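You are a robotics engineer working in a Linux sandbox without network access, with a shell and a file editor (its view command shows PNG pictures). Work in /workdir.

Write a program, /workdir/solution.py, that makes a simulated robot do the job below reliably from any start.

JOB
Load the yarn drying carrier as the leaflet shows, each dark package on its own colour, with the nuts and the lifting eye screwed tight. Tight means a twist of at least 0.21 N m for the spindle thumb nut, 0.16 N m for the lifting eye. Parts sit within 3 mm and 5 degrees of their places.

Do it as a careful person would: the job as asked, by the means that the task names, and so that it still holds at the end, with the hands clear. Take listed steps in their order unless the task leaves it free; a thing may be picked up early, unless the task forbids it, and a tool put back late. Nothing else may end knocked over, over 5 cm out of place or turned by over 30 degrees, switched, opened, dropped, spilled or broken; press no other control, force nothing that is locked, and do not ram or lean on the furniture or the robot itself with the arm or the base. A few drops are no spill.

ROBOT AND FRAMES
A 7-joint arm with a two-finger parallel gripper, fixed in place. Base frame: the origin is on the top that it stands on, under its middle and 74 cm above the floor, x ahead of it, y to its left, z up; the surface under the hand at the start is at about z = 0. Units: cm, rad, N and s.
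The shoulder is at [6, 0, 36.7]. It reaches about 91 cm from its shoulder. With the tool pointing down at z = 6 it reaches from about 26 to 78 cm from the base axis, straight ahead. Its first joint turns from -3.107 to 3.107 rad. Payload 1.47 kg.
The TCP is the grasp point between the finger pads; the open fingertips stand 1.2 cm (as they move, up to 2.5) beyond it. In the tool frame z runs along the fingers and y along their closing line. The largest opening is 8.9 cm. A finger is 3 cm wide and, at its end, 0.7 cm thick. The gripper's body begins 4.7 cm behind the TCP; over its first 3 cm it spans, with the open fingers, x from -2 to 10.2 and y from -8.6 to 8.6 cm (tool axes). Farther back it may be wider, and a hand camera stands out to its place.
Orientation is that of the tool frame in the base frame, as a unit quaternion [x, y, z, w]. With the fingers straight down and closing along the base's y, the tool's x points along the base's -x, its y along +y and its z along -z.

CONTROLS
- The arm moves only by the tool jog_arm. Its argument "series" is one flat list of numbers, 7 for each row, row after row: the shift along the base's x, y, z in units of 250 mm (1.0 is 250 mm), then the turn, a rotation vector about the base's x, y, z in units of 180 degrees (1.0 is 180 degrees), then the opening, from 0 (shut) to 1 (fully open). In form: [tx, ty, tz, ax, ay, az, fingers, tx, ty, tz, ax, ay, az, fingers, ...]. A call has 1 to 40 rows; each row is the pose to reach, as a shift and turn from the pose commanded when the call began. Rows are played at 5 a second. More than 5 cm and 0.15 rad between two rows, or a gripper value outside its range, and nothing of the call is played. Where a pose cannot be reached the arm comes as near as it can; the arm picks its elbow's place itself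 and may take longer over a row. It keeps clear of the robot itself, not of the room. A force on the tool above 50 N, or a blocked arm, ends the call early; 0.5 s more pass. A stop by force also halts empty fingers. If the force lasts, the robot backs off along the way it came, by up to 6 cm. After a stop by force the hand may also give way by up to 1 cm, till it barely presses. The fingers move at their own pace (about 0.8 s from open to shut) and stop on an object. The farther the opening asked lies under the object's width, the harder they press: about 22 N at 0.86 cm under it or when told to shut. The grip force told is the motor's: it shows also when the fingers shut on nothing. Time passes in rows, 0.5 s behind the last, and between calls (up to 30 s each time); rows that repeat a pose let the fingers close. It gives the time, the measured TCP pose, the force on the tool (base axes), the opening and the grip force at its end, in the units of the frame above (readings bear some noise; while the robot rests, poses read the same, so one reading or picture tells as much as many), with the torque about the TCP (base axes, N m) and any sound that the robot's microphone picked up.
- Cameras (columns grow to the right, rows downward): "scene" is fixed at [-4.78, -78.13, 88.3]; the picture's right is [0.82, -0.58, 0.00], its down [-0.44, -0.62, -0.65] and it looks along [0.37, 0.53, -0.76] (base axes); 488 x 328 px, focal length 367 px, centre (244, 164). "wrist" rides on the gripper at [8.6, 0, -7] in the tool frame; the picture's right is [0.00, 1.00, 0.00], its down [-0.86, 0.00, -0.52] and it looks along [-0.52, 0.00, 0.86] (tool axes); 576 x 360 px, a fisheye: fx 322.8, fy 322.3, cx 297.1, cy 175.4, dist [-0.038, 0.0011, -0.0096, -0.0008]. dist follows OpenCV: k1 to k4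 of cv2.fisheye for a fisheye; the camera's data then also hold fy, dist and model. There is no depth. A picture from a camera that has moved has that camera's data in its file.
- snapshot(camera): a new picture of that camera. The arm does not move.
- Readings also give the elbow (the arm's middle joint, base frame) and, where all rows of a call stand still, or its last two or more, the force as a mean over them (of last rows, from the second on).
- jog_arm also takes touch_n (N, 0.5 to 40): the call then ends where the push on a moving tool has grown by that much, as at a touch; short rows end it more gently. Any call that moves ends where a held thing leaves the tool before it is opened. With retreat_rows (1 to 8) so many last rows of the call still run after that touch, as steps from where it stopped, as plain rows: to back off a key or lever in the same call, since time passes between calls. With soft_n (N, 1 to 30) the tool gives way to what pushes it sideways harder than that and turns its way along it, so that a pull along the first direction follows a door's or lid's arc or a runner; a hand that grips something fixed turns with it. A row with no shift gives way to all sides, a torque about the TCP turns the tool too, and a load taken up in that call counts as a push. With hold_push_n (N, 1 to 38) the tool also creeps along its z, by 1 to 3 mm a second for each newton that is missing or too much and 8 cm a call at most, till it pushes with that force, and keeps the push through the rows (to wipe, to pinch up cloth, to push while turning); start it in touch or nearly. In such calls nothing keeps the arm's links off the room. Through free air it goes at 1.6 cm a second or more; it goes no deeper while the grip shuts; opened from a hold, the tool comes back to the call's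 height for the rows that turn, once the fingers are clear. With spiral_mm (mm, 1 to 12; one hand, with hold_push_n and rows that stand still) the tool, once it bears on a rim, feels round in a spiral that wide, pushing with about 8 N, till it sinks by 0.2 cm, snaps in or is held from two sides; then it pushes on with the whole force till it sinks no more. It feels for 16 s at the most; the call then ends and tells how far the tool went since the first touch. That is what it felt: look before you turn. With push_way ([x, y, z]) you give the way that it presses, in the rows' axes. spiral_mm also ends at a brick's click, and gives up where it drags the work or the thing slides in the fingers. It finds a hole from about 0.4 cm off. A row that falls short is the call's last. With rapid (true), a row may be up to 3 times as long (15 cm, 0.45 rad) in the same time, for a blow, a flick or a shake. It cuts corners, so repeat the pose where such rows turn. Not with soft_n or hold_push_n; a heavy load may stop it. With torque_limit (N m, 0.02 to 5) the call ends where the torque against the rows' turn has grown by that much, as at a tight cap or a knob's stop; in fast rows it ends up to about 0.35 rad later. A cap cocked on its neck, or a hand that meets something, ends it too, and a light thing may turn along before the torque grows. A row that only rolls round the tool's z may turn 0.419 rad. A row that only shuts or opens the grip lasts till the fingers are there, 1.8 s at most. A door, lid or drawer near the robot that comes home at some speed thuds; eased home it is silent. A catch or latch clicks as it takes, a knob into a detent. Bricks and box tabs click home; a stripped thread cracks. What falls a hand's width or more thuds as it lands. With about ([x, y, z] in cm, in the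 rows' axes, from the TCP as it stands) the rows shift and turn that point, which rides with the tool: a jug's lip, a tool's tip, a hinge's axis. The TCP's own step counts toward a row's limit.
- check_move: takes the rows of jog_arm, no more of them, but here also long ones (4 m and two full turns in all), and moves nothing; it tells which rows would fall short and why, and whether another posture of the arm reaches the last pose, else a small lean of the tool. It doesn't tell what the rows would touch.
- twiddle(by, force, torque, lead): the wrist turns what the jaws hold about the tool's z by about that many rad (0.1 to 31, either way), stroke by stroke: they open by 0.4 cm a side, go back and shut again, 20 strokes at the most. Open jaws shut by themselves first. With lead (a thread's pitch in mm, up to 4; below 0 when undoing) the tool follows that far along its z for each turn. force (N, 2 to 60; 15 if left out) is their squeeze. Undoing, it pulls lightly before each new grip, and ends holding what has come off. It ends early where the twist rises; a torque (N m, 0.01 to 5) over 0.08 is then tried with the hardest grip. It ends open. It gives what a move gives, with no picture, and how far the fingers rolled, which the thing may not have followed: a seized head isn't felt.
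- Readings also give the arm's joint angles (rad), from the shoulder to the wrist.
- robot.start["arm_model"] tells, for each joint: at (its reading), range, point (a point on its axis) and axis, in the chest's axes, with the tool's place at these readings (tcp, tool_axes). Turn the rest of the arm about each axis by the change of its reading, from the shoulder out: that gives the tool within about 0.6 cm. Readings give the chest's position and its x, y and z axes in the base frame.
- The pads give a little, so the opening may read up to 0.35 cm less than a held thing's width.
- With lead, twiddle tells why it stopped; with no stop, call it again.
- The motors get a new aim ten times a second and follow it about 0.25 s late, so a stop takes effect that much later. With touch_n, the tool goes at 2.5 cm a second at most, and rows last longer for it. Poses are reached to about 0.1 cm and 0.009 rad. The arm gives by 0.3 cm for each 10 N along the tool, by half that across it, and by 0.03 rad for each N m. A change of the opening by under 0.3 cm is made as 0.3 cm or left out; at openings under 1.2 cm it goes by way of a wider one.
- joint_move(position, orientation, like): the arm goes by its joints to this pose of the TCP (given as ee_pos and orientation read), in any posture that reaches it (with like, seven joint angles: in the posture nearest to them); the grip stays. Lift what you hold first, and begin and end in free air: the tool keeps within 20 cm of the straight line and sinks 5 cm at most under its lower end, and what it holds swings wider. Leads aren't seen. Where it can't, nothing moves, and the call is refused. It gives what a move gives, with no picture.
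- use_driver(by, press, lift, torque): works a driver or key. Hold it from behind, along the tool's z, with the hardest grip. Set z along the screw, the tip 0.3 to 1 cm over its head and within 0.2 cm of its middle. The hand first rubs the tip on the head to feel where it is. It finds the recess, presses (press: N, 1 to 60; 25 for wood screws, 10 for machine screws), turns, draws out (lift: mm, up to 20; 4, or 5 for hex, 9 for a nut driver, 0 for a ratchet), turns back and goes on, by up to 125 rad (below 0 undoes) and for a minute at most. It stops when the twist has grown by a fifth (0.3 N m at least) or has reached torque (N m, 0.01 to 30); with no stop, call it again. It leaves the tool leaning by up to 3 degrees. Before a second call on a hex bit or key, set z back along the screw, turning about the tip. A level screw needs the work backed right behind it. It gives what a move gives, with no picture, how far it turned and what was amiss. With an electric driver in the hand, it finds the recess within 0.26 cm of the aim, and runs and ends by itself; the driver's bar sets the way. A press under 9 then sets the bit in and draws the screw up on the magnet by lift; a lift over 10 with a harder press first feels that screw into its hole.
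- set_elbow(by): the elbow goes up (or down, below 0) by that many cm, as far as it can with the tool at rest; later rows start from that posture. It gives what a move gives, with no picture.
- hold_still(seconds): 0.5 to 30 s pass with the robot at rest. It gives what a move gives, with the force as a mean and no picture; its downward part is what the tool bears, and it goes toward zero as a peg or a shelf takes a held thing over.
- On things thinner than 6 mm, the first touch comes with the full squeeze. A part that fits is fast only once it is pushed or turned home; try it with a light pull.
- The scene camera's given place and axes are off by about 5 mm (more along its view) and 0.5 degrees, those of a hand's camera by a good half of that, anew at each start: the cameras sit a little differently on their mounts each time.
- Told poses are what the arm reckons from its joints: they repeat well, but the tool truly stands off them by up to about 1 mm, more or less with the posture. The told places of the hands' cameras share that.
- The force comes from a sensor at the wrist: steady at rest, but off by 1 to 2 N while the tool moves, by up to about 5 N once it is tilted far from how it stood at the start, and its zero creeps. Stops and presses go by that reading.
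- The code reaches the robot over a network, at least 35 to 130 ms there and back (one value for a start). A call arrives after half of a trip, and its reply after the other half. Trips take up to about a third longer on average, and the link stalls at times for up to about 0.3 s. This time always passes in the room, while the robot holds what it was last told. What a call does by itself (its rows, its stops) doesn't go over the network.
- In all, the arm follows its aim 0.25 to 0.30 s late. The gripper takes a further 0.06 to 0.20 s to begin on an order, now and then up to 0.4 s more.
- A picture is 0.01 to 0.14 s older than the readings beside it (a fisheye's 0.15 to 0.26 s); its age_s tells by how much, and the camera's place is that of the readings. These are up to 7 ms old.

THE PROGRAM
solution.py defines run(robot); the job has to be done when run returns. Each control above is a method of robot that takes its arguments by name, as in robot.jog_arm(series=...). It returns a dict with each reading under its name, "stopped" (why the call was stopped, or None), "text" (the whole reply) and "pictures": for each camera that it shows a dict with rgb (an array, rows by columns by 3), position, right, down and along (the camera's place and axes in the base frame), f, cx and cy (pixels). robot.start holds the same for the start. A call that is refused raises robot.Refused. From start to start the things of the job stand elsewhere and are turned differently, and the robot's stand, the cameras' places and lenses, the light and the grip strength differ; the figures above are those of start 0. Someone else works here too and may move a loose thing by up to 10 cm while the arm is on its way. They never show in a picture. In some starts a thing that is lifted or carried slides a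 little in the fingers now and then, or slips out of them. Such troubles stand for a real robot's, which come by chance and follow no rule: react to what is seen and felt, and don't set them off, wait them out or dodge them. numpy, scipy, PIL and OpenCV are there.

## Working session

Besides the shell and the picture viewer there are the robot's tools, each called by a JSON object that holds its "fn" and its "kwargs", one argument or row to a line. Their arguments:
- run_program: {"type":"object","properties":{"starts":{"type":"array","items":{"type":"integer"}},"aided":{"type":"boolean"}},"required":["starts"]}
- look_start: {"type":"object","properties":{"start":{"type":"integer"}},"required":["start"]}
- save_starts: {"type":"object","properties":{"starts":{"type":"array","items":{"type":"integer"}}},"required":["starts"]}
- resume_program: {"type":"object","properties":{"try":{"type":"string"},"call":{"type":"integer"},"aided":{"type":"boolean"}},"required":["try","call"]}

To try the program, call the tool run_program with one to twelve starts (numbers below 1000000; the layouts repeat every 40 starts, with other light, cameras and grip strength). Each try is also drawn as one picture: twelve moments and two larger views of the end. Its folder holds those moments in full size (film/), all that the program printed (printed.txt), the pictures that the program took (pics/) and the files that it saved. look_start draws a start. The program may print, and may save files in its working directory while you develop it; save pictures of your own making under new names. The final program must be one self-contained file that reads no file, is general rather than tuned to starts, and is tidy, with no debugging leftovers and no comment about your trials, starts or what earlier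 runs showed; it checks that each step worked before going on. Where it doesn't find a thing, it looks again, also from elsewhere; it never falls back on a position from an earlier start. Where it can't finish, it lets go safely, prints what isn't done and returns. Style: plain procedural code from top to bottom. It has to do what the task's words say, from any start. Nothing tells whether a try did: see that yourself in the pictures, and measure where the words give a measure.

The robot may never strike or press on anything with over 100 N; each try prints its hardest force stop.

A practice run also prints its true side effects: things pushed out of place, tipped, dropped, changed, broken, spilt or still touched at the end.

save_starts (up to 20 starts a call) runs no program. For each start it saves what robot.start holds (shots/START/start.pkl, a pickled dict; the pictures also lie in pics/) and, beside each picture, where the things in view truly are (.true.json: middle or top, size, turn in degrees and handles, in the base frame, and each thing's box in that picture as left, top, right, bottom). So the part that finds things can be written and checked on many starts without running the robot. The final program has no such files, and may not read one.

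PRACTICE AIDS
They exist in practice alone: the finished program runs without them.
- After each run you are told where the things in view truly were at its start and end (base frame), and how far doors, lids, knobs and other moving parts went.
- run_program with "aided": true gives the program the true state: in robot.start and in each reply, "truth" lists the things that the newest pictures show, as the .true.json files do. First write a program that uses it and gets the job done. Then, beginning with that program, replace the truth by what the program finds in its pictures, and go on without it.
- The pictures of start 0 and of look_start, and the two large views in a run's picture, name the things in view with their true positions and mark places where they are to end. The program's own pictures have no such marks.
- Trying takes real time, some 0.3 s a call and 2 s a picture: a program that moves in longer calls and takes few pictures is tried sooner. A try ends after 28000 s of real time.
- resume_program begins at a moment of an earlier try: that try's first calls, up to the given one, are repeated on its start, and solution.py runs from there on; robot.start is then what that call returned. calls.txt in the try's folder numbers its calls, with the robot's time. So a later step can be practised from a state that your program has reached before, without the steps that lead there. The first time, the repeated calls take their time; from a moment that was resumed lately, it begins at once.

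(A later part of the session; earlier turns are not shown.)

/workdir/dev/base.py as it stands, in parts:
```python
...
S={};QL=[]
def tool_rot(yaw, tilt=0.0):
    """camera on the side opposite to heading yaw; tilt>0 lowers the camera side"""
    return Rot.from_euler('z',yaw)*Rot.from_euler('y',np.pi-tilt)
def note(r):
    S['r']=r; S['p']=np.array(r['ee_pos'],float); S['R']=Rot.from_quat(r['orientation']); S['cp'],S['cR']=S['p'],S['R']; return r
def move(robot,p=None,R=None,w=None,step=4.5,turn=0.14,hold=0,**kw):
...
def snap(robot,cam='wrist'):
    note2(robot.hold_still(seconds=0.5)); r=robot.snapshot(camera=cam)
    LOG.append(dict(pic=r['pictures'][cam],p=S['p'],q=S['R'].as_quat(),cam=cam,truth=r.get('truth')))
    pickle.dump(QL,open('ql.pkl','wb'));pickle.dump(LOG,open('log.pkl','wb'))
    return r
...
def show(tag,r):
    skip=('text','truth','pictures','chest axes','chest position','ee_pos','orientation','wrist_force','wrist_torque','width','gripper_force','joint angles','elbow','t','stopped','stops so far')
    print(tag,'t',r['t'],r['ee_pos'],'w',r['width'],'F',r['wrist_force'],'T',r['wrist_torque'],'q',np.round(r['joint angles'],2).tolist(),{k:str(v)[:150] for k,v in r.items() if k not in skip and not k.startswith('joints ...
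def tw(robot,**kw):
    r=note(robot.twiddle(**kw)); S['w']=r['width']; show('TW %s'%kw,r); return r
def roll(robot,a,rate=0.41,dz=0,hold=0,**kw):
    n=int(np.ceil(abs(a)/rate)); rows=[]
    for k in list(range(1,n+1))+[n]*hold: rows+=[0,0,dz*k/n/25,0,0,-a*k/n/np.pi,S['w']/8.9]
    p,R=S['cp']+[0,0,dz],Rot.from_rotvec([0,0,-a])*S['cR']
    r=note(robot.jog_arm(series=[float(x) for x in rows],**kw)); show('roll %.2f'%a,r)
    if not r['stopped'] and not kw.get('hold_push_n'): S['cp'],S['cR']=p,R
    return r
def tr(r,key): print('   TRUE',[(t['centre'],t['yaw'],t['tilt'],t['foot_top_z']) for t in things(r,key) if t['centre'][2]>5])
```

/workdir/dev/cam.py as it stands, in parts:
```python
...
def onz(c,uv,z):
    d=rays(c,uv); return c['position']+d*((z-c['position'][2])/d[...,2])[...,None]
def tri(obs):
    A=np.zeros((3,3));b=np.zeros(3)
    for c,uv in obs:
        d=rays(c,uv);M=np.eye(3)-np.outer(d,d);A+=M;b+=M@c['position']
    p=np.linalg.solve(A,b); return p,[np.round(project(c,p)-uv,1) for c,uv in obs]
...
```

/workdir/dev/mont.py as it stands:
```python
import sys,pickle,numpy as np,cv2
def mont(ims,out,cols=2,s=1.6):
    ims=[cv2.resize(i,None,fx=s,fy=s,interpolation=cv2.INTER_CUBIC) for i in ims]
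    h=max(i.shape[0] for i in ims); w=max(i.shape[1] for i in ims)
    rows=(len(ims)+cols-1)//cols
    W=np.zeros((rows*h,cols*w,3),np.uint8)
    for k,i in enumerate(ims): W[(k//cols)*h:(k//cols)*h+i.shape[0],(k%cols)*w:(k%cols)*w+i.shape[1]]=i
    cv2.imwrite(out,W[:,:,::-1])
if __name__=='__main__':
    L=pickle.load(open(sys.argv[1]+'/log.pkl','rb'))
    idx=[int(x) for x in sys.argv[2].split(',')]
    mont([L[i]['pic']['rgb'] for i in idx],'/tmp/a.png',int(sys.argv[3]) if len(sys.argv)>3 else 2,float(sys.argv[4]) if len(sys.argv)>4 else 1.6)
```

{"fn": "resume_program", "kwargs": {
  "try": "runs/006_start33",
  "call": 103,
  "aided": true
}}

```text
start 33: the program ran to its end; ended at 274 s after 82 calls; force stops 0; side effects: none; picture: runs/010_start33/film.png
truly, at the start (base frame, cm): drying carrier middle [34.2, 15.1, 9.2], turned -1.0 degrees; red yarn package middle [48.1, 44.9, 2.9], turned -80.0 degrees; pink yarn package middle [19.5, 51.1, 3.4], turned -91.0 degrees; package spacer middle [39.5, -4.8, 1.1], turned -90.0 degrees; top plate middle [26.7, -9.1, 1.1], turned -17.0 degrees; green yarn package middle [22.1, 43.0, 3.4], turned -113.0 degrees; yellow yarn package middle [28.8, 35.0, 3.4], turned -91.0 degrees; package spacer middle [39.1, -33.8, 0.6], turned -85.0 degrees; top plate middle [35.7, -12.0, 1.1], turned -15.0 degrees; blue yarn package middle [29.0, 51.0, 3.4], turned -91.0 degrees; white yarn package middle [38.5, 50.8, 3.4], turned -91.0 degrees; package spacer middle [25.8, -30.6, 0.6], turned 163.0 degrees; top plate middle [30.0, -21.2, 1.1], turned -90.0 degrees; spindle thumb nut middle [20.5, -4.8, 1.4], turned -90.0 degrees; spindle thumb nut middle [20.5, -13.0, 1.4], turned -90.0 degrees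; spindle thumb nut middle [20.5, -21.2, 1.4], turned -90.0 degrees
truly, at the end (base frame, cm): drying carrier middle [34.2, 15.1, 9.2], turned -1.0 degrees; red yarn package middle [48.1, 44.9, 2.9], turned -80.0 degrees; pink yarn package middle [19.5, 51.1, 3.4], turned -91.0 degrees; package spacer middle [39.9, 18.3, 9.4], turned -90.0 degrees; top plate middle [26.7, -9.1, 1.1], turned -17.0 degrees; green yarn package middle [22.1, 43.0, 3.4], turned -113.0 degrees; yellow yarn package middle [28.8, 35.0, 3.4], turned -91.0 degrees; package spacer middle [39.1, -33.8, 0.6], turned -85.0 degrees; top plate middle [39.9, 18.3, 16.4], turned -15.0 degrees; blue yarn package middle [39.9, 18.3, 5.9], turned -91.0 degrees; white yarn package middle [40.0, 18.3, 12.9], turned -91.0 degrees; package spacer middle [25.8, -30.6, 0.6], turned 163.0 degrees; top plate middle [30.0, -21.2, 1.1], turned -90.0 degrees; spindle thumb nut middle [20.5, -4.8, 1.4], turned -90.0 degrees; spindle thumb nut middle [20.5, -13.0, 1.4], turned -90.0 degrees; spindle thumb nut middle [39.9, 18.2, 17.8], turned 105.0 degrees
 [0.248, -0.068, 0.248, 2.541, 0.026, 0.66, 0.497]
elbow: [8.69, 2.01, 66.3]
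chest position: [-0.0, 0.0, 36.68]
chest axes: [[1.0, 0.0, 0.0], [0.0, 1.0, 0.0], [0.0, 0.0, 1.0]]
stops so far: 1, the hardest at 50 N
fingers rolled: 0.0
strokes: 2
stopped: the twist at the wrist rose to the torque asked for
   TRUE [([39.9, 18.2, 17.8], 107.0, 0, [17.0, 18.7])]
move t 261.1 [39.73, 18.18, 19.52] w 2.96 F [0.6, 0.9, -0.2] T [0.05, 0.12, 0.15] q [0.25, -0.07, 0.25, 2.54, 0.02, 0.66, 0.5] {'mean force': '[0.11, -0.24, -0.08]'}
roll 0.10 t 262.3 [39.73, 18.18, 19.52] w 2.96 F [0.1, 0.8, -0.2] T [0.0, -0.01, -0.11] q [0.25, -0.07, 0.25, 2.54, 0.02, 0.66, 0.52] {'stopped in row 3': 'the torque grew by the amount asked; the commanded pose is now the measured one'}
still t 263.4 [39.73, 18.18, 19.52] w 2.96 F [0.5, 1.1, -0.2] T [0.02, 0.12, 0.07] q [0.25, -0.07, 0.25, 2.54, 0.02, 0.66, 0.51] {'mean force': '[0.19, 0.06, 0.05]'}
roll 0.10 t 264.6 [39.73, 18.18, 19.52] w 2.96 F [0.5, 0.3, 0.0] T [-0.16, -0.07, -0.24] q [0.25, -0.07, 0.25, 2.54, 0.02, 0.66, 0.52] {'stopped in row 3': 'the torque grew by the amount asked; the commanded pose is now the measured one'}
still t 265.7 [39.73, 18.18, 19.52] w 2.96 F [-0.1, -0.4, 0.2] T [-0.22, -0.05, -0.2] q [0.25, -0.07, 0.25, 2.54, 0.02, 0.66, 0.52] {'mean force': '[0.05, -0.06, 0.13]'}
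roll 0.10 t 266.8 [39.73, 18.19, 19.52] w 2.99 F [0.0, 0.3, 0.0] T [0.05, 0.04, -0.29] q [0.25, -0.07, 0.25, 2.54, 0.02, 0.66, 0.54] {'stopped in row 3': 'the torque grew by the amount asked; the commanded pose is now the measured one'}
still t 268.0 [39.73, 18.19, 19.52] w 2.96 F [0.1, 0.8, -0.1] T [-0.01, 0.08, -0.03] q [0.25, -0.07, 0.25, 2.54, 0.02, 0.66, 0.53] {'mean force': '[0.21, 0.03, 0.05]'}
roll 0.10 t 269.1 [39.73, 18.19, 19.52] w 2.99 F [0.1, 0.6, -0.1] T [0.19, 0.1, -0.2] q [0.25, -0.07, 0.25, 2.54, 0.02, 0.66, 0.55] {'stopped in row 3': 'the torque grew by the amount asked; the commanded pose is now the measured one'}
still t 270.3 [39.73, 18.19, 19.52] w 2.96 F [0.4, 0.0, -0.1] T [-0.14, -0.09, -0.23] q [0.25, -0.07, 0.25, 2.54, 0.02, 0.66, 0.54] {'mean force': '[-0.03, 0.07, 0.19]'}
move t 271.8 [39.73, 18.19, 19.51] w 4.99 F [0.1, -0.2, 0.2] T [0.02, 0.02, 0.0] q [0.25, -0.07, 0.25, 2.54, 0.02, 0.66, 0.53] {'mean force': '[0.1, -0.15, -0.01]'}
move t 272.9 [39.72, 18.16, 27.49] w 4.96 F [0.1, -0.2, -0.4] T [0.01, 0.04, 0.01] q [0.25, -0.24, 0.24, 2.44, 0.06, 0.92, 0.49] 
   TRUE [([39.9, 18.2, 17.8], 105.0, 0, [17.0, 18.7])]
```

```bash
cd /workdir; cut -c1-260 runs/010_start33/printed.txt | sed -e 's/ q \[[^]]*\]//' | head -90; cat /tmp/top.txt | cut -c1-120 | head
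```

```text
move t 136.7 [34.95, -0.09, 33.03] w 5.05 F [0.1, -0.2, -0.1] T [0.03, 0.03, 0.0] 
move t 138.6 [20.43, -21.24, 29.94] w 5.05 F [0.1, -0.2, 0.1] T [0.04, 0.02, 0.0] 
move t 140.1 [20.47, -21.21, 12.07] w 5.05 F [-0.1, -0.4, 0.1] T [0.06, 0.0, -0.01] 
{'name': 'spindle thumb nut', 'centre': [20.5, -21.2, 1.4], 'size': [3.1, 3.0, 1.7], 'yaw': -90.0, 'tilt': 0, 'foot_top_z': [0.5, 2.2]}
move t 142.9 [20.52, -21.28, 6.08] w 4.44 F [0.1, -0.3, -0.1] T [0.05, 0.02, 0.0] 
move t 145.4 [20.55, -21.3, 3.15] w 4.44 F [0.0, -0.3, 0.0] T [0.05, 0.01, 0.0] 
move t 146.8 [20.51, -21.23, 3.18] w 2.99 F [-0.4, 0.0, 1.3] T [0.07, -0.01, 0.0] {'mean force': '[-0.1, -0.17, 0.11]'}
move t 148.3 [20.41, -21.23, 7.04] w 2.99 F [-0.1, -0.2, -0.3] T [0.02, 0.0, -0.01] 
move t 152.2 [20.45, -21.22, 28.06] w 2.99 F [0.1, -0.5, -0.4] T [0.07, 0.02, 0.0] 
move t 154.8 [34.97, 0.03, 30.06] w 2.99 F [0.0, -0.2, -0.7] T [0.03, 0.01, 0.01] 
move t 158.1 [39.89, 18.17, 26.06] w 2.99 F [0.2, -0.2, -0.4] T [0.02, 0.0, 0.0] 
move t 160.8 [39.9, 18.23, 23.98] w 2.99 F [0.1, -0.3, -0.3] T [0.04, 0.02, 0.0] 
[('drying carrier', [34.2, 15.1, 9.2], -1.0), ('package spacer', [39.9, 18.3, 9.4], -90.0), ('top plate', [39.9, 18.3, 16.4], -15.0), ('blue yarn package', [39.9, 18.3, 5.9], -91.0), ('white yarn package', [39.9, 18.3, 12.9], -91.0), ('spindle thumb nut', [40.
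move t 163.1 [39.88, 18.11, 21.63] w 2.99 F [0.0, -0.3, -0.6] T [0.05, 0.02, 0.0] 
move t 164.7 [39.86, 18.19, 20.85] w 2.99 F [-0.8, -0.1, 0.1] T [0.01, 0.01, 0.01] {'stopped in row 5': "the force on the tool changed by as much as was asked; the commanded pose now lies on the row's line, as fa
   TRUE [([40.1, 18.2, 19.1], 133.0, 1, [18.2, 20.0])]
move t 169.1 [39.67, 18.21, 20.35] w 2.99 F [0.0, -0.1, 0.4] T [0.08, 0.04, 0.0] {'mean force': '[-1.9, -0.37, 3.7]', 'the tool went since the first touch': '[-0.2, 0.01, -0.51]', 'stopped in row 6': 'it sank and
   TRUE [([39.9, 18.2, 18.6], 133.0, 0, [17.7, 19.4])]
roll 5.03 t 174.4 [39.76, 18.07, 20.26] w 2.99 F [1.0, -4.0, 0.8] T [0.03, 0.04, 0.03] 
move t 175.7 [39.69, 18.27, 20.24] w 4.21 F [0.0, -0.3, -0.1] T [0.05, 0.01, 0.01] {'mean force': '[0.42, -1.21, -0.07]'}
roll -5.03 t 179.2 [39.7, 18.22, 20.19] w 4.21 F [-0.1, -0.1, -0.3] T [0.01, 0.0, -0.01] 
move t 180.5 [39.72, 18.2, 20.19] w 2.99 F [-0.2, -0.9, 0.2] T [0.04, -0.01, 0.0] {'mean force': '[-0.09, -0.58, 0.15]'}
   TRUE [([39.9, 18.2, 18.5], -155.0, 0, [17.6, 19.3])]
roll 5.03 t 185.1 [39.76, 18.12, 20.12] w 2.99 F [2.3, -1.5, -0.1] T [0.01, 0.05, 0.03] 
move t 186.2 [39.72, 18.2, 20.11] w 4.21 F [0.1, -0.4, -0.2] T [0.06, 0.03, 0.0] {'mean force': '[0.64, -0.63, -0.22]'}
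roll -5.03 t 189.6 [39.67, 18.21, 20.11] w 4.21 F [-0.1, -0.4, -0.1] T [0.05, -0.01, 0.0] 
move t 190.9 [39.68, 18.2, 20.12] w 3.04 F [-0.2, -0.7, 0.0] T [0.03, -0.01, -0.01] {'mean force': '[-0.14, -0.49, 0.14]'}
   TRUE [([39.9, 18.2, 18.4], -84.0, 0, [17.5, 19.2])]
roll 5.03 t 195.5 [39.76, 18.05, 20.01] w 2.99 F [1.1, -3.7, 0.7] T [-0.02, 0.04, 0.03] 
move t 196.8 [39.68, 18.27, 20.03] w 4.21 F [0.3, -0.4, -0.3] T [0.04, 0.05, 0.01] {'mean force': '[0.44, -1.2, -0.01]'}
roll -5.03 t 200.1 [39.69, 18.22, 20.02] w 4.21 F [0.0, -0.1, -0.1] T [0.02, 0.02, 0.01] 
move t 201.4 [39.69, 18.2, 20.0] w 3.04 F [0.3, -0.4, -0.2] T [0.03, 0.06, -0.03] {'mean force': '[0.14, -0.4, 0.04]'}
roll 5.03 t 204.8 [39.75, 18.09, 19.9] w 2.99 F [0.9, -2.6, 0.3] T [-0.01, 0.01, 0.03] 
move t 206.1 [39.7, 18.21, 19.99] w 4.21 F [0.3, -0.2, -0.4] T [0.03, 0.06, 0.0] {'mean force': '[0.49, -0.92, -0.12]'}
roll -5.03 t 209.4 [39.72, 18.2, 19.95] w 4.21 F [-0.1, -0.1, -0.4] T [0.02, -0.01, 0.01] 
move t 210.8 [39.72, 18.2, 19.95] w 3.04 F [0.1, -0.4, 0.1] T [0.01, 0.01, 0.02] {'mean force': '[-0.05, -0.34, -0.02]'}
roll 5.03 t 214.0 [39.78, 18.09, 19.84] w 2.99 F [2.7, -3.0, 0.0] T [0.1, 0.07, 0.03] 
move t 215.2 [39.74, 18.19, 19.84] w 4.21 F [-0.1, -0.2, -0.2] T [0.03, 0.01, 0.0] {'mean force': '[0.72, -0.78, -0.3]'}
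roll -5.03 t 218.5 [39.64, 18.17, 19.8] w 4.21 F [0.1, -0.1, -0.3] T [0.02, 0.02, 0.0] 
move t 220.4 [39.69, 18.19, 19.82] w 3.04 F [-1.2, -0.1, 0.3] T [0.02, 0.03, -0.01] {'mean force': '[-0.42, -0.21, 0.19]'}
   TRUE [([39.9, 18.2, 18.1], 132.0, 0, [17.2, 18.9])]
roll 5.03 t 225.0 [39.77, 18.08, 19.7] w 2.99 F [1.4, -3.6, 0.6] T [0.0, 0.27, 0.03] 
move t 226.5 [39.7, 18.18, 19.71] w 4.21 F [0.2, -0.3, -0.2] T [0.03, 0.04, -0.01] {'mean force': '[0.9, -1.24, 0.02]'}
roll -5.03 t 229.8 [39.68, 18.18, 19.72] w 4.21 F [0.2, -0.3, -0.2] T [0.04, 0.03, 0.01] 
move t 231.7 [39.68, 18.2, 19.72] w 3.04 F [0.1, 0.0, 0.1] T [0.05, 0.0, -0.02] {'mean force': '[0.06, -0.16, 0.04]'}
roll 5.03 t 235.1 [39.76, 18.07, 19.63] w 2.99 F [1.6, -3.3, 0.5] T [0.05, 0.03, 0.03] 
move t 236.4 [39.7, 18.17, 19.64] w 4.21 F [0.3, -0.3, 0.0] T [0.04, 0.05, 0.01] {'mean force': '[0.64, -1.03, -0.02]'}
roll -5.03 t 239.7 [39.7, 18.2, 19.63] w 4.21 F [0.1, -0.3, 0.0] T [0.05, 0.03, 0.01] 
move t 241.0 [39.7, 18.2, 19.63] w 3.04 F [0.1, 0.1, 0.2] T [0.04, 0.01, 0.0] {'mean force': '[0.11, -0.04, 0.04]'}
roll 5.03 t 243.4 [39.74, 18.17, 19.53] w 2.99 F [-2.8, 1.2, 1.5] T [-0.02, 0.18, -0.3] {'stopped in row 10': 'the torque grew by the amount asked; the commanded pose is now the measured one'}
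still t 244.6 [39.74, 18.17, 19.53] w 2.99 F [-2.8, 0.0, 1.1] T [-0.23, -0.03, -0.17] {'mean force': '[-2.76, 0.3, 1.22]'}
   TRUE [([39.9, 18.2, 17.8], 113.0, 0, [17.0, 18.7])]
TW {'by': 3, 'torque': 0.3, 'lead': 1.25} t 258.3 [39.73, 18.18, 19.52] w 4.47 F [0.1, -0.3, -0.2] T [0.04, 0.02, 0.01] {'mean force': '[0.11, -0.13, -0.15]', 'fingers rolled': '0.0', 'strokes': '2'}
t: 258.3
ee_pos: [39.73, 18.18, 19.52]
orientation: [1.0, -0.01, 0.003, -0.001]
wrist_force: [0.1, -0.3, -0.2]
mean force: [0.11, -0.13, -0.15]
wrist_torque: [0.04, 0.02, 0.01]
width: 4.47
gripper_force: 0.0
joint angles: [0.248, -0.068, 0.248, 2.541, 0.026, 0.66, 0.497]
elbow: [8.69, 2.01, 66.3]
chest position: [-0.0, 0.0, 36.68]
chest axes: [[1.0, 0.0, 0.0], [0.0, 1.0, 0.0], [0.0, 0.0, 1.0]]
stops so far: 1, the hardest at 50 N
fingers rolled: 0.0
strokes: 2
stopped: the twist at the wrist rose to the torque asked for
   TRUE [([39.9, 18.2, 17.8], 107.0, 0, [17.0, 18.7])]
move t 261.1 [39.73, 18.18, 19.52] w 2.96 F [0.6, 0.9, -0.2] T [0.05, 0.12, 0.15] {'mean force': '[0.11, -0.24, -0.08]'}
roll 0.10 t 262.3 [39.73, 18.18, 19.52] w 2.96 F [0.1, 0.8, -0.2] T [0.0, -0.01, -0.11] {'stopped in row 3': 'the torque grew by the amount asked; the commanded pose is now the measured one'}
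still t 263.4 [39.73, 18.18, 19.52] w 2.96 F [0.5, 1.1, -0.2] T [0.02, 0.12, 0.07] {'mean force': '[0.19, 0.06, 0.05]'}
roll 0.10 t 264.6 [39.73, 18.18, 19.52] w 2.96 F [0.5, 0.3, 0.0] T [-0.16, -0.07, -0.24] {'stopped in row 3': 'the torque grew by the amount asked; the commanded pose is now the measured one'}
still t 265.7 [39.73, 18.18, 19.52] w 2.96 F [-0.1, -0.4, 0.2] T [-0.22, -0.05, -0.2] {'mean force': '[0.05, -0.06, 0.13]'}
roll 0.10 t 266.8 [39.73, 18.19, 19.52] w 2.99 F [0.0, 0.3, 0.0] T [0.05, 0.04, -0.29] {'stopped in row 3': 'the torque grew by the amount asked; the commanded pose is now the measured one'}
still t 268.0 [39.73, 18.19, 19.52] w 2.96 F [0.1, 0.8, -0.1] T [-0.01, 0.08, -0.03] {'mean force': '[0.21, 0.03, 0.05]'}
roll 0.10 t 269.1 [39.73, 18.19, 19.52] w 2.99 F [0.1, 0.6, -0.1] T [0.19, 0.1, -0.2] {'stopped in row 3': 'the torque grew by the amount asked; the commanded pose is now the measured one'}
still t 270.3 [39.73, 18.19, 19.52] w 2.96 F [0.4, 0.0, -0.1] T [-0.14, -0.09, -0.23] {'mean force': '[-0.03, 0.07, 0.19]'}
move t 271.8 [39.73, 18.19, 19.51] w 4.99 F [0.1, -0.2, 0.2] T [0.02, 0.02, 0.0] {'mean force': '[0.1, -0.15, -0.01]'}
move t 272.9 [39.72, 18.16, 27.49] w 4.96 F [0.1, -0.2, -0.4] T [0.01, 0.04, 0.01] 
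   TRUE [([39.9, 18.2, 17.8], 105.0, 0, [17.0, 18.7])]
```

```bash
cd /workdir; python3 dev/mont.py runs/010_start33 1,2,3,4,5,9 2 1.6
```

```text
(no output)
```

View /tmp/a.png

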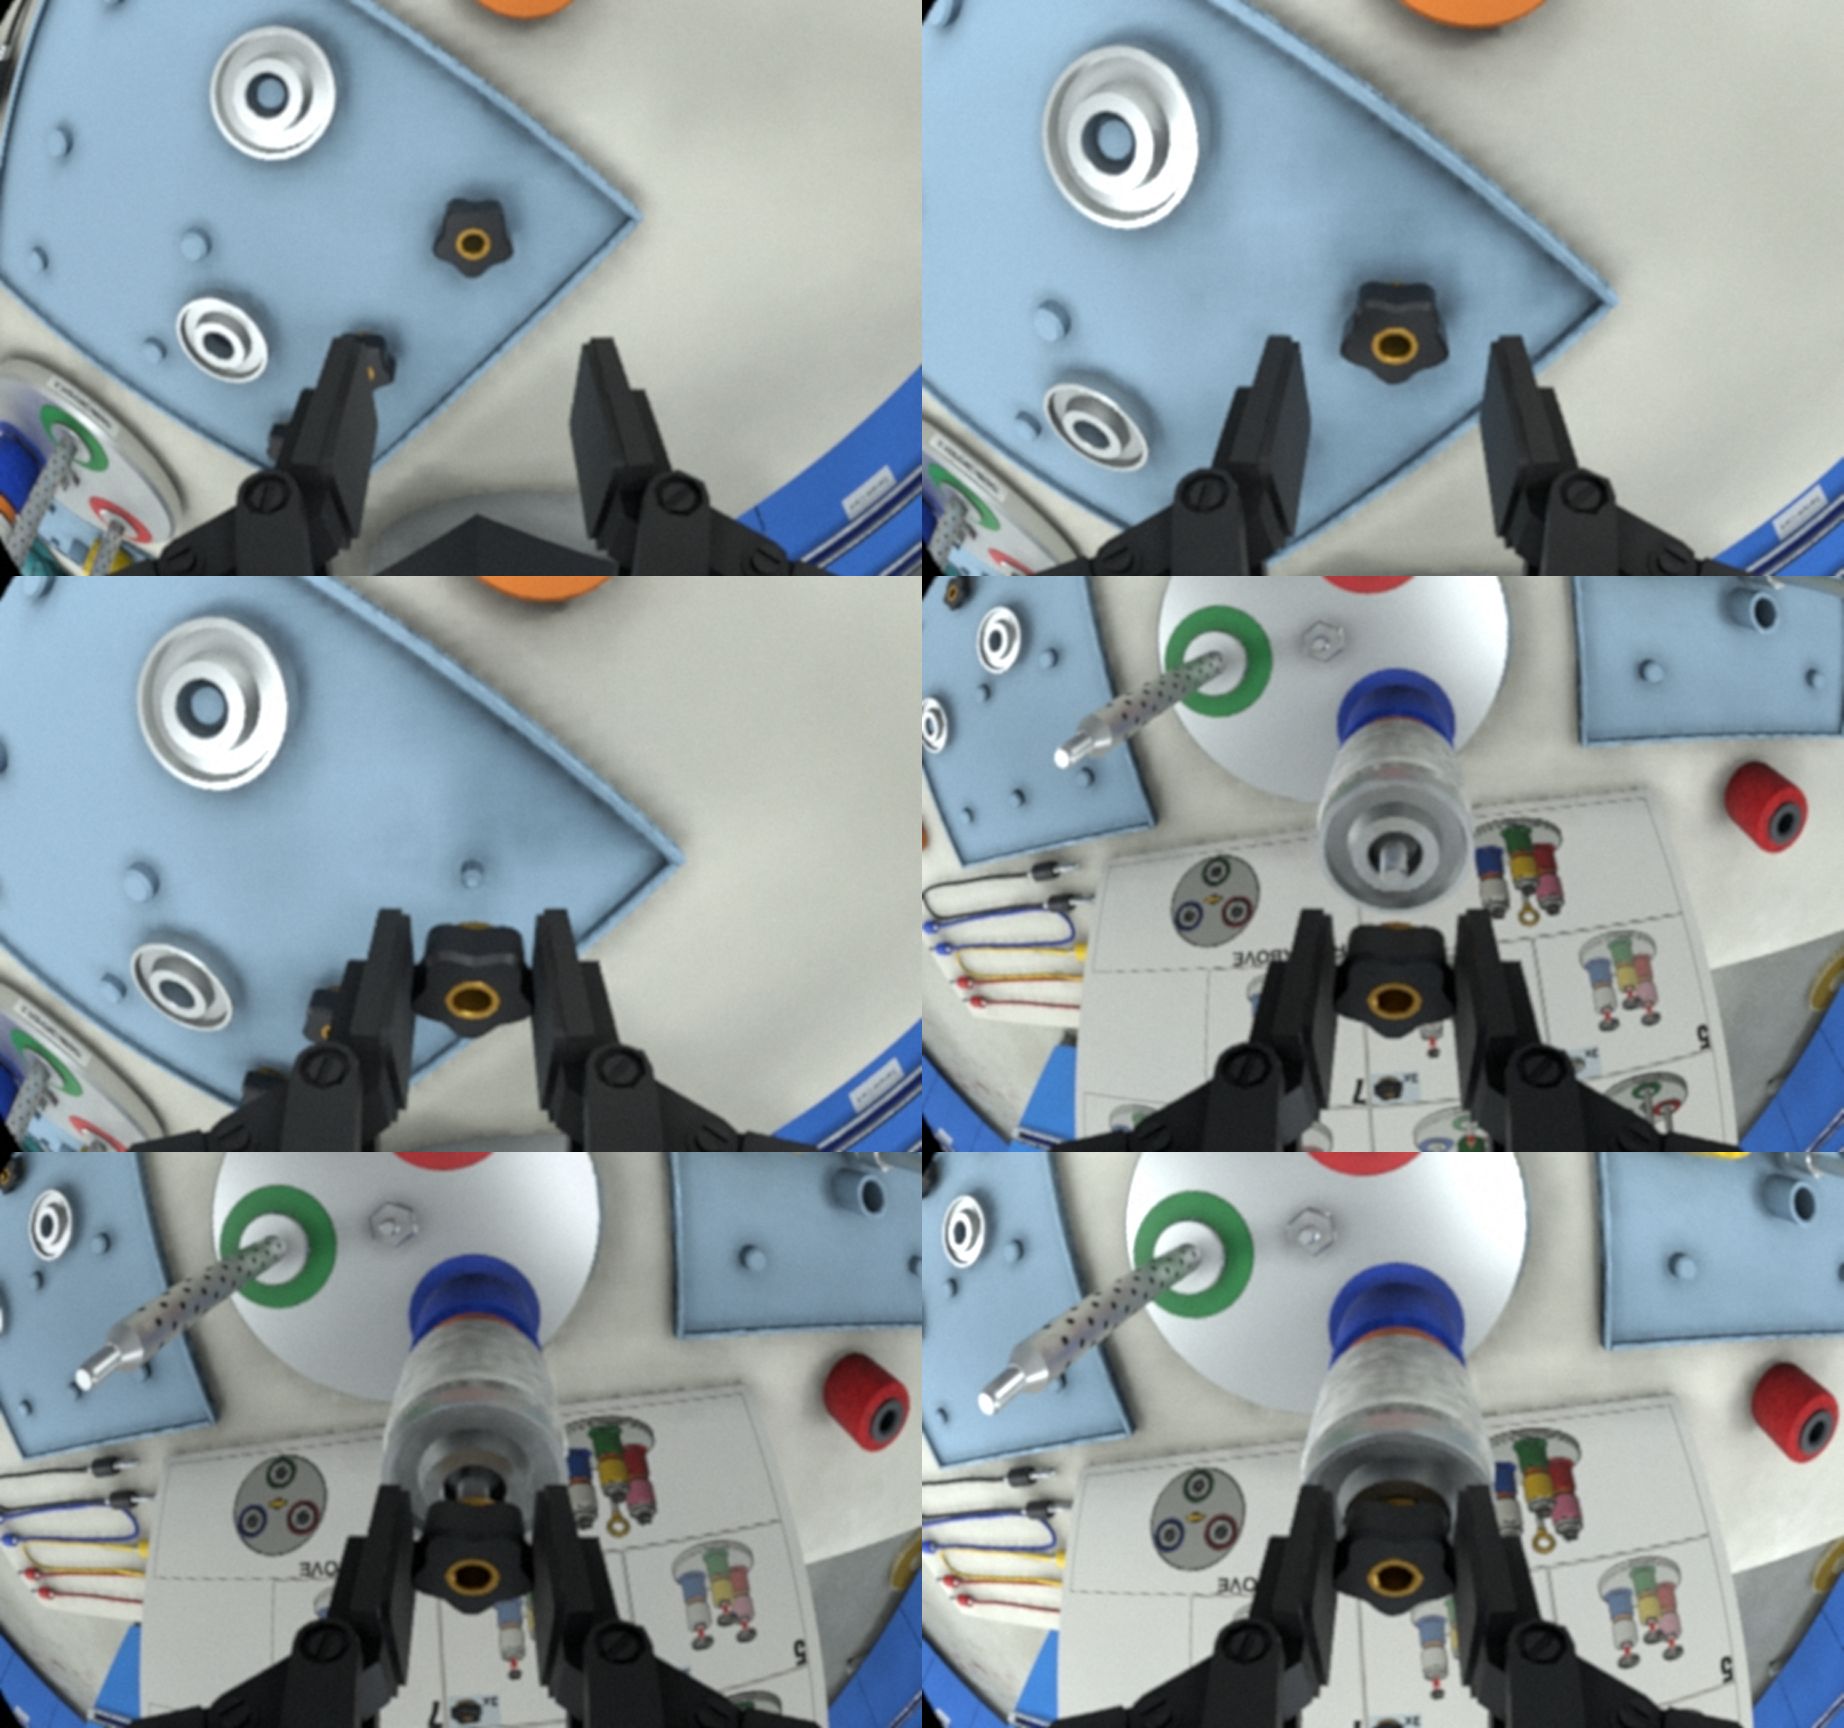

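```bash
cd /workdir; tail -3 runs/010_start33/calls.txt; head -3 runs/010_start33/calls.txt; python3 dev/mont.py runs/008_start33 3,4,5,6 2 1.3
```

```text
183 272.9 s jog_arm
184 274.0 s hold_still
185 274.2 s snapshot
1 3.4 s joint_move
2 4.9 s jog_arm
3 6.0 s hold_still
```

View /tmp/a.png

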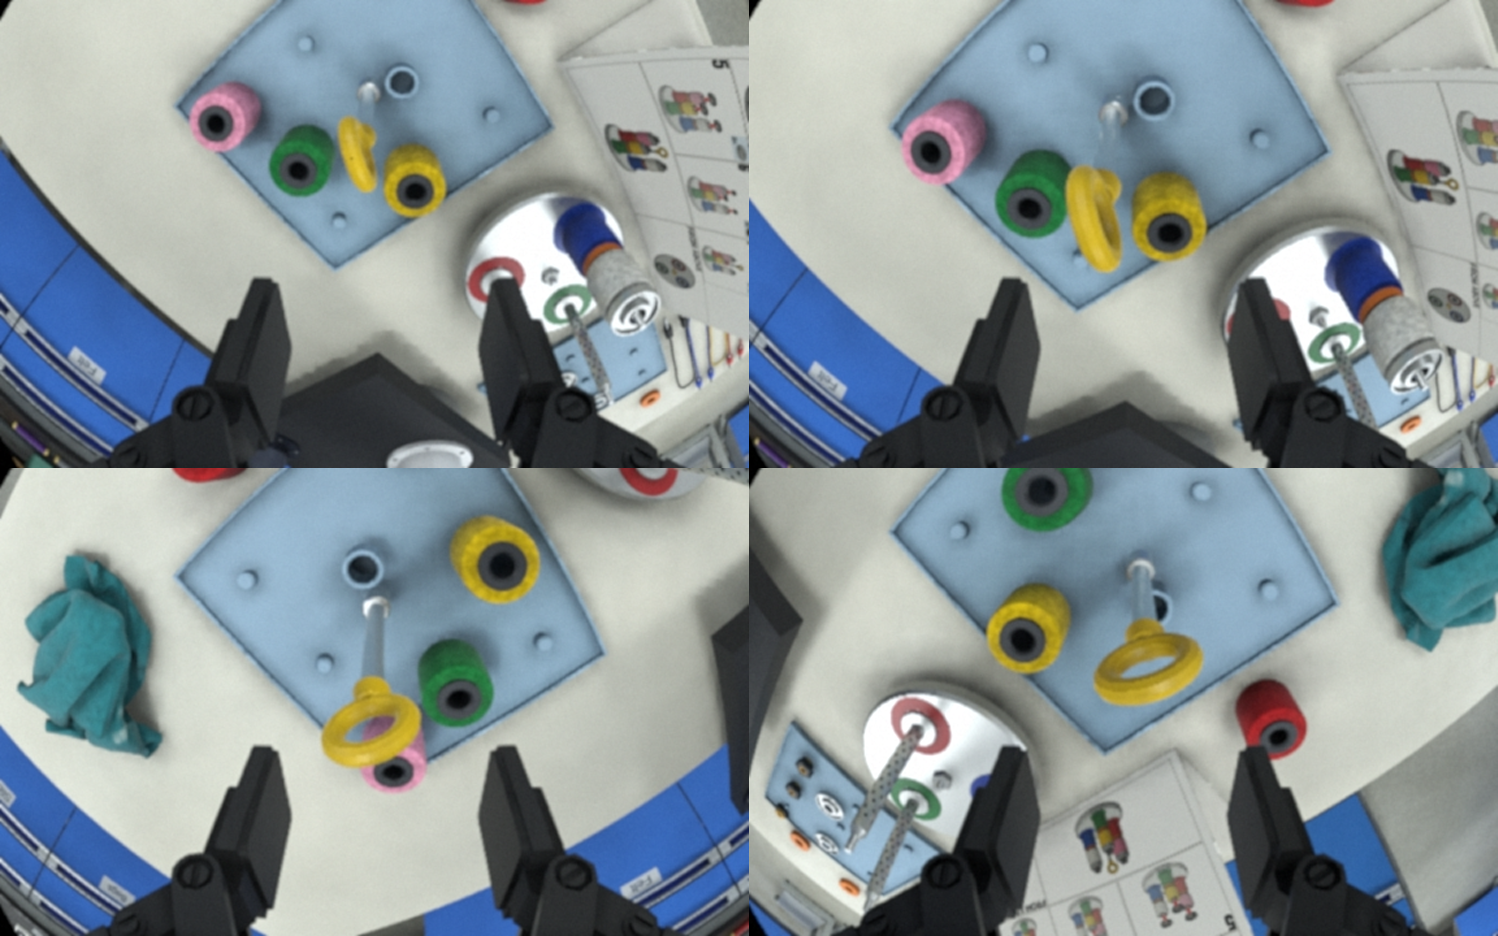

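```bash
cd /workdir; python3 - <<'E'
import sys; sys.path.insert(0,'dev')
from cam import *
L=pickle.load(open('runs/008_start33/log.pkl','rb'))
for i,pts in ((6,[(1105-749,685-468),(1190-749,660-468)]),(5,[(332,735-468),(410,722-468)])):
    P=onz(L[i]['pic'],np.array(pts)/1.3,18.3); print(P.round(2),P.mean(0).round(2),np.degrees(np.arctan2(*(P[1]-P[0])[1::-1])))
E
cat > dev/e1.py <<'E'
def samp(robot,n=4):
    T=[robot.hold_still(seconds=0.5)['wrist_torque'][2] for _ in range(n)]; print('   Tz',T)
def run(robot):
    note(robot.start); S['w']=5.0
    move(robot,[39.72,18.18,19.6])
    for tq in (0.3,0.45,0.6,0.9):
        tw(robot,by=2,torque=tq,lead=1.25); r=snap(robot); tr(r,'nut'); tr(r,'carrier')
    move(robot,[39.72,18.18,30],w=4)
    yaw=np.pi+np.radians(EYE)
    R=tool_rot(yaw); e=np.array([31.4,42.5])
    move(robot,[*e,28],R); snap(robot); move(robot,[*e,22],R); snap(robot)
    move(robot,[*e,19.0],R,touch_n=3); move(robot,w=0); snap(robot)
    move(robot,[*e,26],step=2); r=snap(robot); print([t for t in r['truth'] if 'eye' in t['name']])
    move(robot,[*e,42]); c=np.array([34.2,15.1])
    R=tool_rot(np.pi+0.49+2.5)
    move(robot,[*c,42],tool_rot(np.pi+1.5),step=3); move(robot,[*c,26],R);snap(robot)
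    move(robot,[*c,23.5]); snap(robot); move(robot,[*c,19],touch_n=4,step=0.3); snap(robot)
    move(robot,hold=5,hold_push_n=5,spiral_mm=4); print(S['r']['text'][-300:]); snap(robot)
    for k in range(14):
        r=roll(robot,5.03,dz=-0.1,torque_limit=0.12)
        if r['stopped']: break
        move(robot,w=5.6); roll(robot,-np.pi); move(robot,w=0) 
        roll(robot,-0.0001)
        if k in (0,1): r=snap(robot)
        break
    snap(robot)
E
```

```text
[[30.12 42.26 18.3 ]
 [31.25 45.37 18.3 ]] [30.69 43.81 18.3 ] 69.94992667687553
[[31.54 45.26 18.3 ]
 [30.1  42.37 18.3 ]] [30.82 43.81 18.3 ] -116.4954573565896
```

```bash
cd /workdir; python3 - <<'E'
import sys; sys.path.insert(0,'dev')
from cam import *
L=pickle.load(open('runs/008_start33/log.pkl','rb'))
print([ (i,L[i]['pic']['position'].round(1) if hasattr(L[i]['pic']['position'],'round') else L[i]['pic']['position']) for i in (3,4,5,6)])
f=lambda i,u,v:(L[i]['pic'],np.array([u-749*((i-3)%2),v-468*((i-3)//2)])/1.3)
print(tri([f(3,357,157),f(4,1094,219),f(5,371,729),f(6,1148,671)]))
print(tri([f(3,369,91),f(4,1114,111),f(5,376,604),f(6,1141,570)]))
print(tri([f(3,402,82),f(4,1154,101),f(5,362,569)]))
for l in L:
    if l['truth']: print([t for t in l['truth'] if 'eye' in t['name']])
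E
```

```text
[(3, array([36.7, 49.4, 39. ])), (4, array([36.7, 49.3, 32. ])), (5, array([38.2, 37.3, 32. ])), (6, array([24.7, 47.9, 32. ]))]
(array([30.64110596, 43.93407937, 18.14654288]), [array([ 1.1, -0.7]), array([1.7, 1.5]), array([-0. ,  1.4]), array([ 0.5, -2.3])])
(array([30.74011667, 43.95973203,  2.31523651]), [array([0.4, 0.5]), array([ 0.6, -0. ]), array([0.1, 0.3]), array([ 0.7, -0.8])])
(array([33.5554683 , 42.94509937,  2.84423799]), [array([0.1, 0.3]), array([ 0.4, -0.7]), array([0.3, 0.4])])
[]
[]
[]
[]
[]
[]
[]
```

```bash
cd /workdir; python3 - <<'E'
s=open('dev/e1.py').read()
s=s.replace('np.radians(EYE)','np.radians(67)').replace('[31.4,42.5]','[30.7,43.9]')
i=s.index('    for k in range(14):')
s=s[:i]+'''    for k in range(16):
        r=roll(robot,np.pi,dz=-0.0625,torque_limit=0.12)
        if r['stopped']: break
        w=5.6/8.9; rows=[0,0,0,0,0,0,w]
        for j in range(1,9): rows+=[0,0,0,0,0,j/8,w]
        rows+=[0,0,0,0,0,1,w, 0,0,0,0,0,1,0]
        cp,cR=S['cp'],Rot.from_rotvec([0,0,np.pi])*S['cR']
        r=note(robot.jog_arm(series=rows)); show('back',r); S['cp'],S['cR']=cp,cR
        if k in (0,): r=snap(robot)
    snap(robot)
    for tq in (0.25,0.4):
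        tw(robot,by=2,torque=tq,lead=1.25); print(S['r']['stopped']); r=snap(robot)
    move(robot,S['p']+[0,0,10],w=4); snap(robot)
'''
open('dev/e1.py','w').write(s)
E
cat dev/base.py dev/ik.py dev/e1.py > solution.py
```

```text
(no output)
```

{"fn": "resume_program", "kwargs": {
  "try": "runs/010_start33",
  "call": 185,
  "aided": true
}}

```text
start 33: the program ran to its end; ended at 402 s after 57 calls; force stops 1, the hardest at 50 N; side effects: none; picture: runs/011_start33/film.png
truly, at the start (base frame, cm): drying carrier middle [34.2, 15.1, 9.2], turned -1.0 degrees; red yarn package middle [48.1, 44.9, 2.9], turned -80.0 degrees; pink yarn package middle [19.5, 51.1, 3.4], turned -91.0 degrees; package spacer middle [39.5, -4.8, 1.1], turned -90.0 degrees; top plate middle [26.7, -9.1, 1.1], turned -17.0 degrees; green yarn package middle [22.1, 43.0, 3.4], turned -113.0 degrees; yellow yarn package middle [28.8, 35.0, 3.4], turned -91.0 degrees; package spacer middle [39.1, -33.8, 0.6], turned -85.0 degrees; top plate middle [35.7, -12.0, 1.1], turned -15.0 degrees; blue yarn package middle [29.0, 51.0, 3.4], turned -91.0 degrees; white yarn package middle [38.5, 50.8, 3.4], turned -91.0 degrees; package spacer middle [25.8, -30.6, 0.6], turned 163.0 degrees; top plate middle [30.0, -21.2, 1.1], turned -90.0 degrees; spindle thumb nut middle [20.5, -4.8, 1.4], turned -90.0 degrees; spindle thumb nut middle [20.5, -13.0, 1.4], turned -90.0 degrees; spindle thumb nut middle [20.5, -21.2, 1.4], turned -90.0 degrees
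truly, at the end (base frame, cm): drying carrier middle [36.4, 12.6, 9.2], turned 29.0 degrees; red yarn package middle [48.1, 44.9, 2.9], turned -80.0 degrees; pink yarn package middle [19.5, 51.1, 3.4], turned -91.0 degrees; package spacer middle [39.7, 18.2, 9.4], turned -60.0 degrees; top plate middle [26.7, -9.1, 1.1], turned -17.0 degrees; green yarn package middle [22.1, 43.0, 3.4], turned -113.0 degrees; yellow yarn package middle [28.8, 35.0, 3.4], turned -91.0 degrees; package spacer middle [39.1, -33.8, 0.6], turned -85.0 degrees; top plate middle [39.7, 18.2, 16.4], turned 15.0 degrees; blue yarn package middle [39.7, 18.2, 5.9], turned -60.0 degrees; white yarn package middle [39.7, 18.2, 12.9], turned -60.0 degrees; package spacer middle [25.8, -30.6, 0.6], turned 163.0 degrees; top plate middle [30.0, -21.2, 1.1], turned -90.0 degrees; spindle thumb nut middle [20.5, -4.8, 1.4], turned -90.0 degrees; spindle thumb nut middle [20.5, -13.0, 1.4], turned -90.0 degrees; spindle thumb nut middle [39.7, 18.2, 17.8], turned 126.0 degrees
y 2.7 cm and 0.122 rad)"}
move t 363.5 [34.2, 15.06, 23.48] w 0.0 F [0.0, -0.4, 0.0] T [0.05, 0.0, 0.0] q [-0.38, -0.57, 0.87, 2.67, 0.54, 0.93, 2.9] 
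move t 368.5 [34.2, 15.07, 18.98] w 0.0 F [-0.1, -0.2, 0.1] T [0.02, 0.01, 0.0] q [-0.44, -0.43, 0.99, 2.73, 0.54, 0.74, 2.93] 
move t 382.5 [34.21, 15.08, 10.99] w 0.0 F [-0.2, -0.3, 0.0] T [0.03, -0.01, 0.01] q [-1.3, -0.16, 1.89, 2.77, 0.42, 0.35, 3.03] {'mean force': '[0.05, -0.14, -0.06]'}
r_force: 22.6
joint angles: [-1.304, -0.155, 1.894, 2.772, 0.422, 0.349, 3.026]
elbow: [9.2, 7.28, 65.38]
joints allow a turn about the tool's z of: [0.524, -6.283]
chest position: [-0.0, 0.0, 36.68]
chest axes: [[1.0, 0.0, 0.0], [0.0, 1.0, 0.0], [0.0, 0.0, 1.0]]
stops so far: 1, the hardest at 50 N
roll 3.14 t 385.0 [34.21, 15.08, 10.98] w 0.0 F [0.0, -0.3, 0.0] T [0.03, 0.0, 0.0] q [-1.04, -0.66, 1.73, 2.68, 1.15, 0.72, 3.06] {'out of reach, approached as far as the arm can': "row 2 (row 2: the arm would meet the robot's body; short by 0.0 cm and 0.244 rad)"}
back t 387.6 [34.42, 15.0, 11.2] w 5.6 F [-1.4, -2.4, -1.0] T [0.12, -0.05, -0.09] q [-1.1, -0.36, 1.77, 2.74, 0.83, 0.45, 1.76] {'stopped in row 7': 'the force on the tool passed its limit at 50 N (the readings are from after the stop); the commanded pose is now the measured one'}
roll 3.14 t 390.8 [34.28, 15.16, 11.11] w 0.0 F [-0.5, -0.1, 0.0] T [0.01, -0.04, 0.0] q [-1.03, -0.69, 1.72, 2.68, 1.14, 0.74, 3.06] {'out of reach, approached as far as the arm can': "row 4 (row 4: the arm would meet the robot's body; short by 0.0 cm and 0.07 rad)", 'stopped in row 5': 'the torque grew by the amount asked; the commanded pose is now the measured one'}
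TW {'by': 2, 'torque': 0.25, 'lead': 1.25} t 394.3 [34.28, 15.15, 11.11] w 0.0 F [-0.1, -0.2, 0.0] T [0.04, 0.0, 0.0] q [-1.03, -0.69, 1.72, 2.68, 1.14, 0.74, 3.06] {'mean force': '[-0.48, -0.1, -0.12]', 'fingers rolled': '0.0', 'strokes': '0'}
the jaws are shut, and hold nothing
TW {'by': 2, 'torque': 0.4, 'lead': 1.25} t 397.8 [34.28, 15.15, 11.11] w 0.0 F [-1.0, 0.0, -0.3] T [-0.02, -0.03, 0.05] q [-1.03, -0.69, 1.72, 2.68, 1.14, 0.74, 3.06] {'mean force': '[-0.48, -0.12, -0.12]', 'fingers rolled': '0.0', 'strokes': '0'}
the jaws are shut, and hold nothing
move t 400.6 [34.28, 15.15, 11.1] w 4.0 F [-0.4, -0.2, -0.1] T [0.02, -0.02, 0.01] q [-1.03, -0.69, 1.72, 2.68, 1.14, 0.74, 3.06] {'out of reach, approached as far as the arm can': "row 1 (row 1: the arm would meet the robot's body; short by 3.3 cm and 0.0 rad)"}
```

```bash
cd /workdir; cut -c1-330 runs/011_start33/printed.txt | sed -e 's/ q \[[^]]*\]//' -e "s/'mean force'/mF/" | head -90
```

```text
move t 275.3 [39.74, 18.1, 19.57] w 4.99 F [0.1, 0.0, -0.5] T [0.0, 0.03, 0.01] 
TW {'by': 2, 'torque': 0.3, 'lead': 1.25} t 287.9 [39.79, 18.19, 19.58] w 4.47 F [0.1, -0.3, -0.1] T [0.05, 0.03, 0.0] {mF: '[0.2, -0.17, -0.09]', 'fingers rolled': '0.0', 'strokes': '2'}
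   TRUE [([39.9, 18.2, 17.8], 102.0, 0, [17.0, 18.7])]
   TRUE [([34.2, 15.1, 9.2], -1.0, 0, [0.0, 18.3])]
TW {'by': 2, 'torque': 0.45, 'lead': 1.25} t 301.6 [39.78, 18.2, 19.55] w 4.47 F [0.1, -0.4, -0.1] T [0.04, 0.02, 0.0] {mF: '[0.03, -0.3, -0.07]', 'fingers rolled': '0.0', 'strokes': '2'}
   TRUE [([39.9, 18.2, 17.8], 96.0, 0, [17.0, 18.7])]
   TRUE [([34.2, 15.1, 9.2], -1.0, 0, [0.0, 18.3])]
TW {'by': 2, 'torque': 0.6, 'lead': 1.25} t 327.3 [39.8, 18.23, 19.53] w 4.52 F [-0.1, -0.3, -0.2] T [0.04, 0.01, 0.01] {mF: '[-0.17, -0.17, -0.17]', 'fingers rolled': '2.007', 'strokes': '4'}
   TRUE [([39.9, 18.2, 17.8], 95.0, 0, [17.0, 18.7])]
   TRUE [([34.2, 15.1, 9.2], -1.0, 0, [0.0, 18.3])]
TW {'by': 2, 'torque': 0.9, 'lead': 1.25} t 344.0 [39.81, 18.15, 19.51] w 4.67 F [-0.1, -0.1, 0.0] T [0.03, 0.0, 0.0] {mF: '[-0.27, -0.3, -0.07]', 'fingers rolled': '2.007', 'strokes': '2'}
   TRUE [([39.9, 18.2, 17.8], 95.0, 0, [17.0, 18.7])]
   TRUE [([34.2, 15.1, 9.2], -1.0, 0, [0.0, 18.3])]
move t 346.6 [39.69, 18.13, 30.01] w 4.0 F [0.0, -0.3, 0.2] T [0.05, 0.0, -0.01] 
move t 348.7 [37.52, 24.49, 29.47] w 4.0 F [-0.1, -0.2, -0.2] T [0.02, -0.01, -0.01] {'out of reach, approached as far as the arm can': "row 6 (row 6: the arm would meet the robot's body; short by 0.8 cm and 0.087 rad)"}
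move t 350.9 [37.51, 24.54, 29.48] w 4.0 F [-0.1, -0.1, 0.0] T [0.01, 0.0, 0.0] {'out of reach, approached as far as the arm can': "row 1 (row 1: the arm would meet the robot's body; short by 1.2 cm and 0.122 rad)"}
move t 353.1 [37.51, 24.54, 29.48] w 4.0 F [0.0, -0.3, 0.0] T [0.03, 0.01, 0.01] {'out of reach, approached as far as the arm can': "row 1 (row 1: the arm would meet the robot's body; short by 1.4 cm and 0.14 rad)"}
move t 354.6 [37.51, 24.54, 29.48] w 0.0 F [0.0, -0.1, -0.2] T [0.01, 0.0, 0.0] {mF: '[-0.07, -0.18, -0.03]'}
move t 356.8 [37.48, 24.64, 29.46] w 0.0 F [-0.1, -0.3, 0.0] T [0.03, 0.0, 0.0] {'out of reach, approached as far as the arm can': "row 1 (row 1: the arm would meet the robot's body; short by 1.8 cm and 0.0 rad)"}
[]
move t 359.1 [37.48, 24.63, 29.47] w 0.0 F [0.0, -0.3, -0.2] T [0.04, 0.01, -0.01] {'out of reach, approached as far as the arm can': "row 1 (row 1: the arm would meet the robot's body; short by 4.0 cm and 0.0 rad)"}
move t 360.0 [37.48, 24.63, 29.47] w 0.0 F [-0.1, -0.3, -0.1] T [0.03, 0.0, -0.01] {'out of reach, approached as far as the arm can': "row 1 (row 1: the arm would meet the robot's body; short by 1.2 cm and 0.14 rad)"}
move t 360.9 [37.48, 24.63, 29.47] w 0.0 F [-0.1, -0.1, -0.1] T [0.01, -0.01, 0.0] {'out of reach, approached as far as the arm can': "row 1 (row 1: the arm would meet the robot's body; short by 2.7 cm and 0.122 rad)"}
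move t 363.5 [34.2, 15.06, 23.48] w 0.0 F [0.0, -0.4, 0.0] T [0.05, 0.0, 0.0] 
move t 368.5 [34.2, 15.07, 18.98] w 0.0 F [-0.1, -0.2, 0.1] T [0.02, 0.01, 0.0] 
move t 382.5 [34.21, 15.08, 10.99] w 0.0 F [-0.2, -0.3, 0.0] T [0.03, -0.01, 0.01] {mF: '[0.05, -0.14, -0.06]'}
r_force: 22.6
joint angles: [-1.304, -0.155, 1.894, 2.772, 0.422, 0.349, 3.026]
elbow: [9.2, 7.28, 65.38]
joints allow a turn about the tool's z of: [0.524, -6.283]
chest position: [-0.0, 0.0, 36.68]
chest axes: [[1.0, 0.0, 0.0], [0.0, 1.0, 0.0], [0.0, 0.0, 1.0]]
stops so far: 1, the hardest at 50 N
roll 3.14 t 385.0 [34.21, 15.08, 10.98] w 0.0 F [0.0, -0.3, 0.0] T [0.03, 0.0, 0.0] {'out of reach, approached as far as the arm can': "row 2 (row 2: the arm would meet the robot's body; short by 0.0 cm and 0.244 rad)"}
back t 387.6 [34.42, 15.0, 11.2] w 5.6 F [-1.4, -2.4, -1.0] T [0.12, -0.05, -0.09] {'stopped in row 7': 'the force on the tool passed its limit at 50 N (the readings are from after the stop); the commanded pose is now the measured one'}
roll 3.14 t 390.8 [34.28, 15.16, 11.11] w 0.0 F [-0.5, -0.1, 0.0] T [0.01, -0.04, 0.0] {'out of reach, approached as far as the arm can': "row 4 (row 4: the arm would meet the robot's body; short by 0.0 cm and 0.07 rad)", 'stopped in row 5': 'the torque grew by the amount asked; the
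TW {'by': 2, 'torque': 0.25, 'lead': 1.25} t 394.3 [34.28, 15.15, 11.11] w 0.0 F [-0.1, -0.2, 0.0] T [0.04, 0.0, 0.0] {mF: '[-0.48, -0.1, -0.12]', 'fingers rolled': '0.0', 'strokes': '0'}
the jaws are shut, and hold nothing
TW {'by': 2, 'torque': 0.4, 'lead': 1.25} t 397.8 [34.28, 15.15, 11.11] w 0.0 F [-1.0, 0.0, -0.3] T [-0.02, -0.03, 0.05] {mF: '[-0.48, -0.12, -0.12]', 'fingers rolled': '0.0', 'strokes': '0'}
the jaws are shut, and hold nothing
move t 400.6 [34.28, 15.15, 11.1] w 4.0 F [-0.4, -0.2, -0.1] T [0.02, -0.02, 0.01] {'out of reach, approached as far as the arm can': "row 1 (row 1: the arm would meet the robot's body; short by 3.3 cm and 0.0 rad)"}
```

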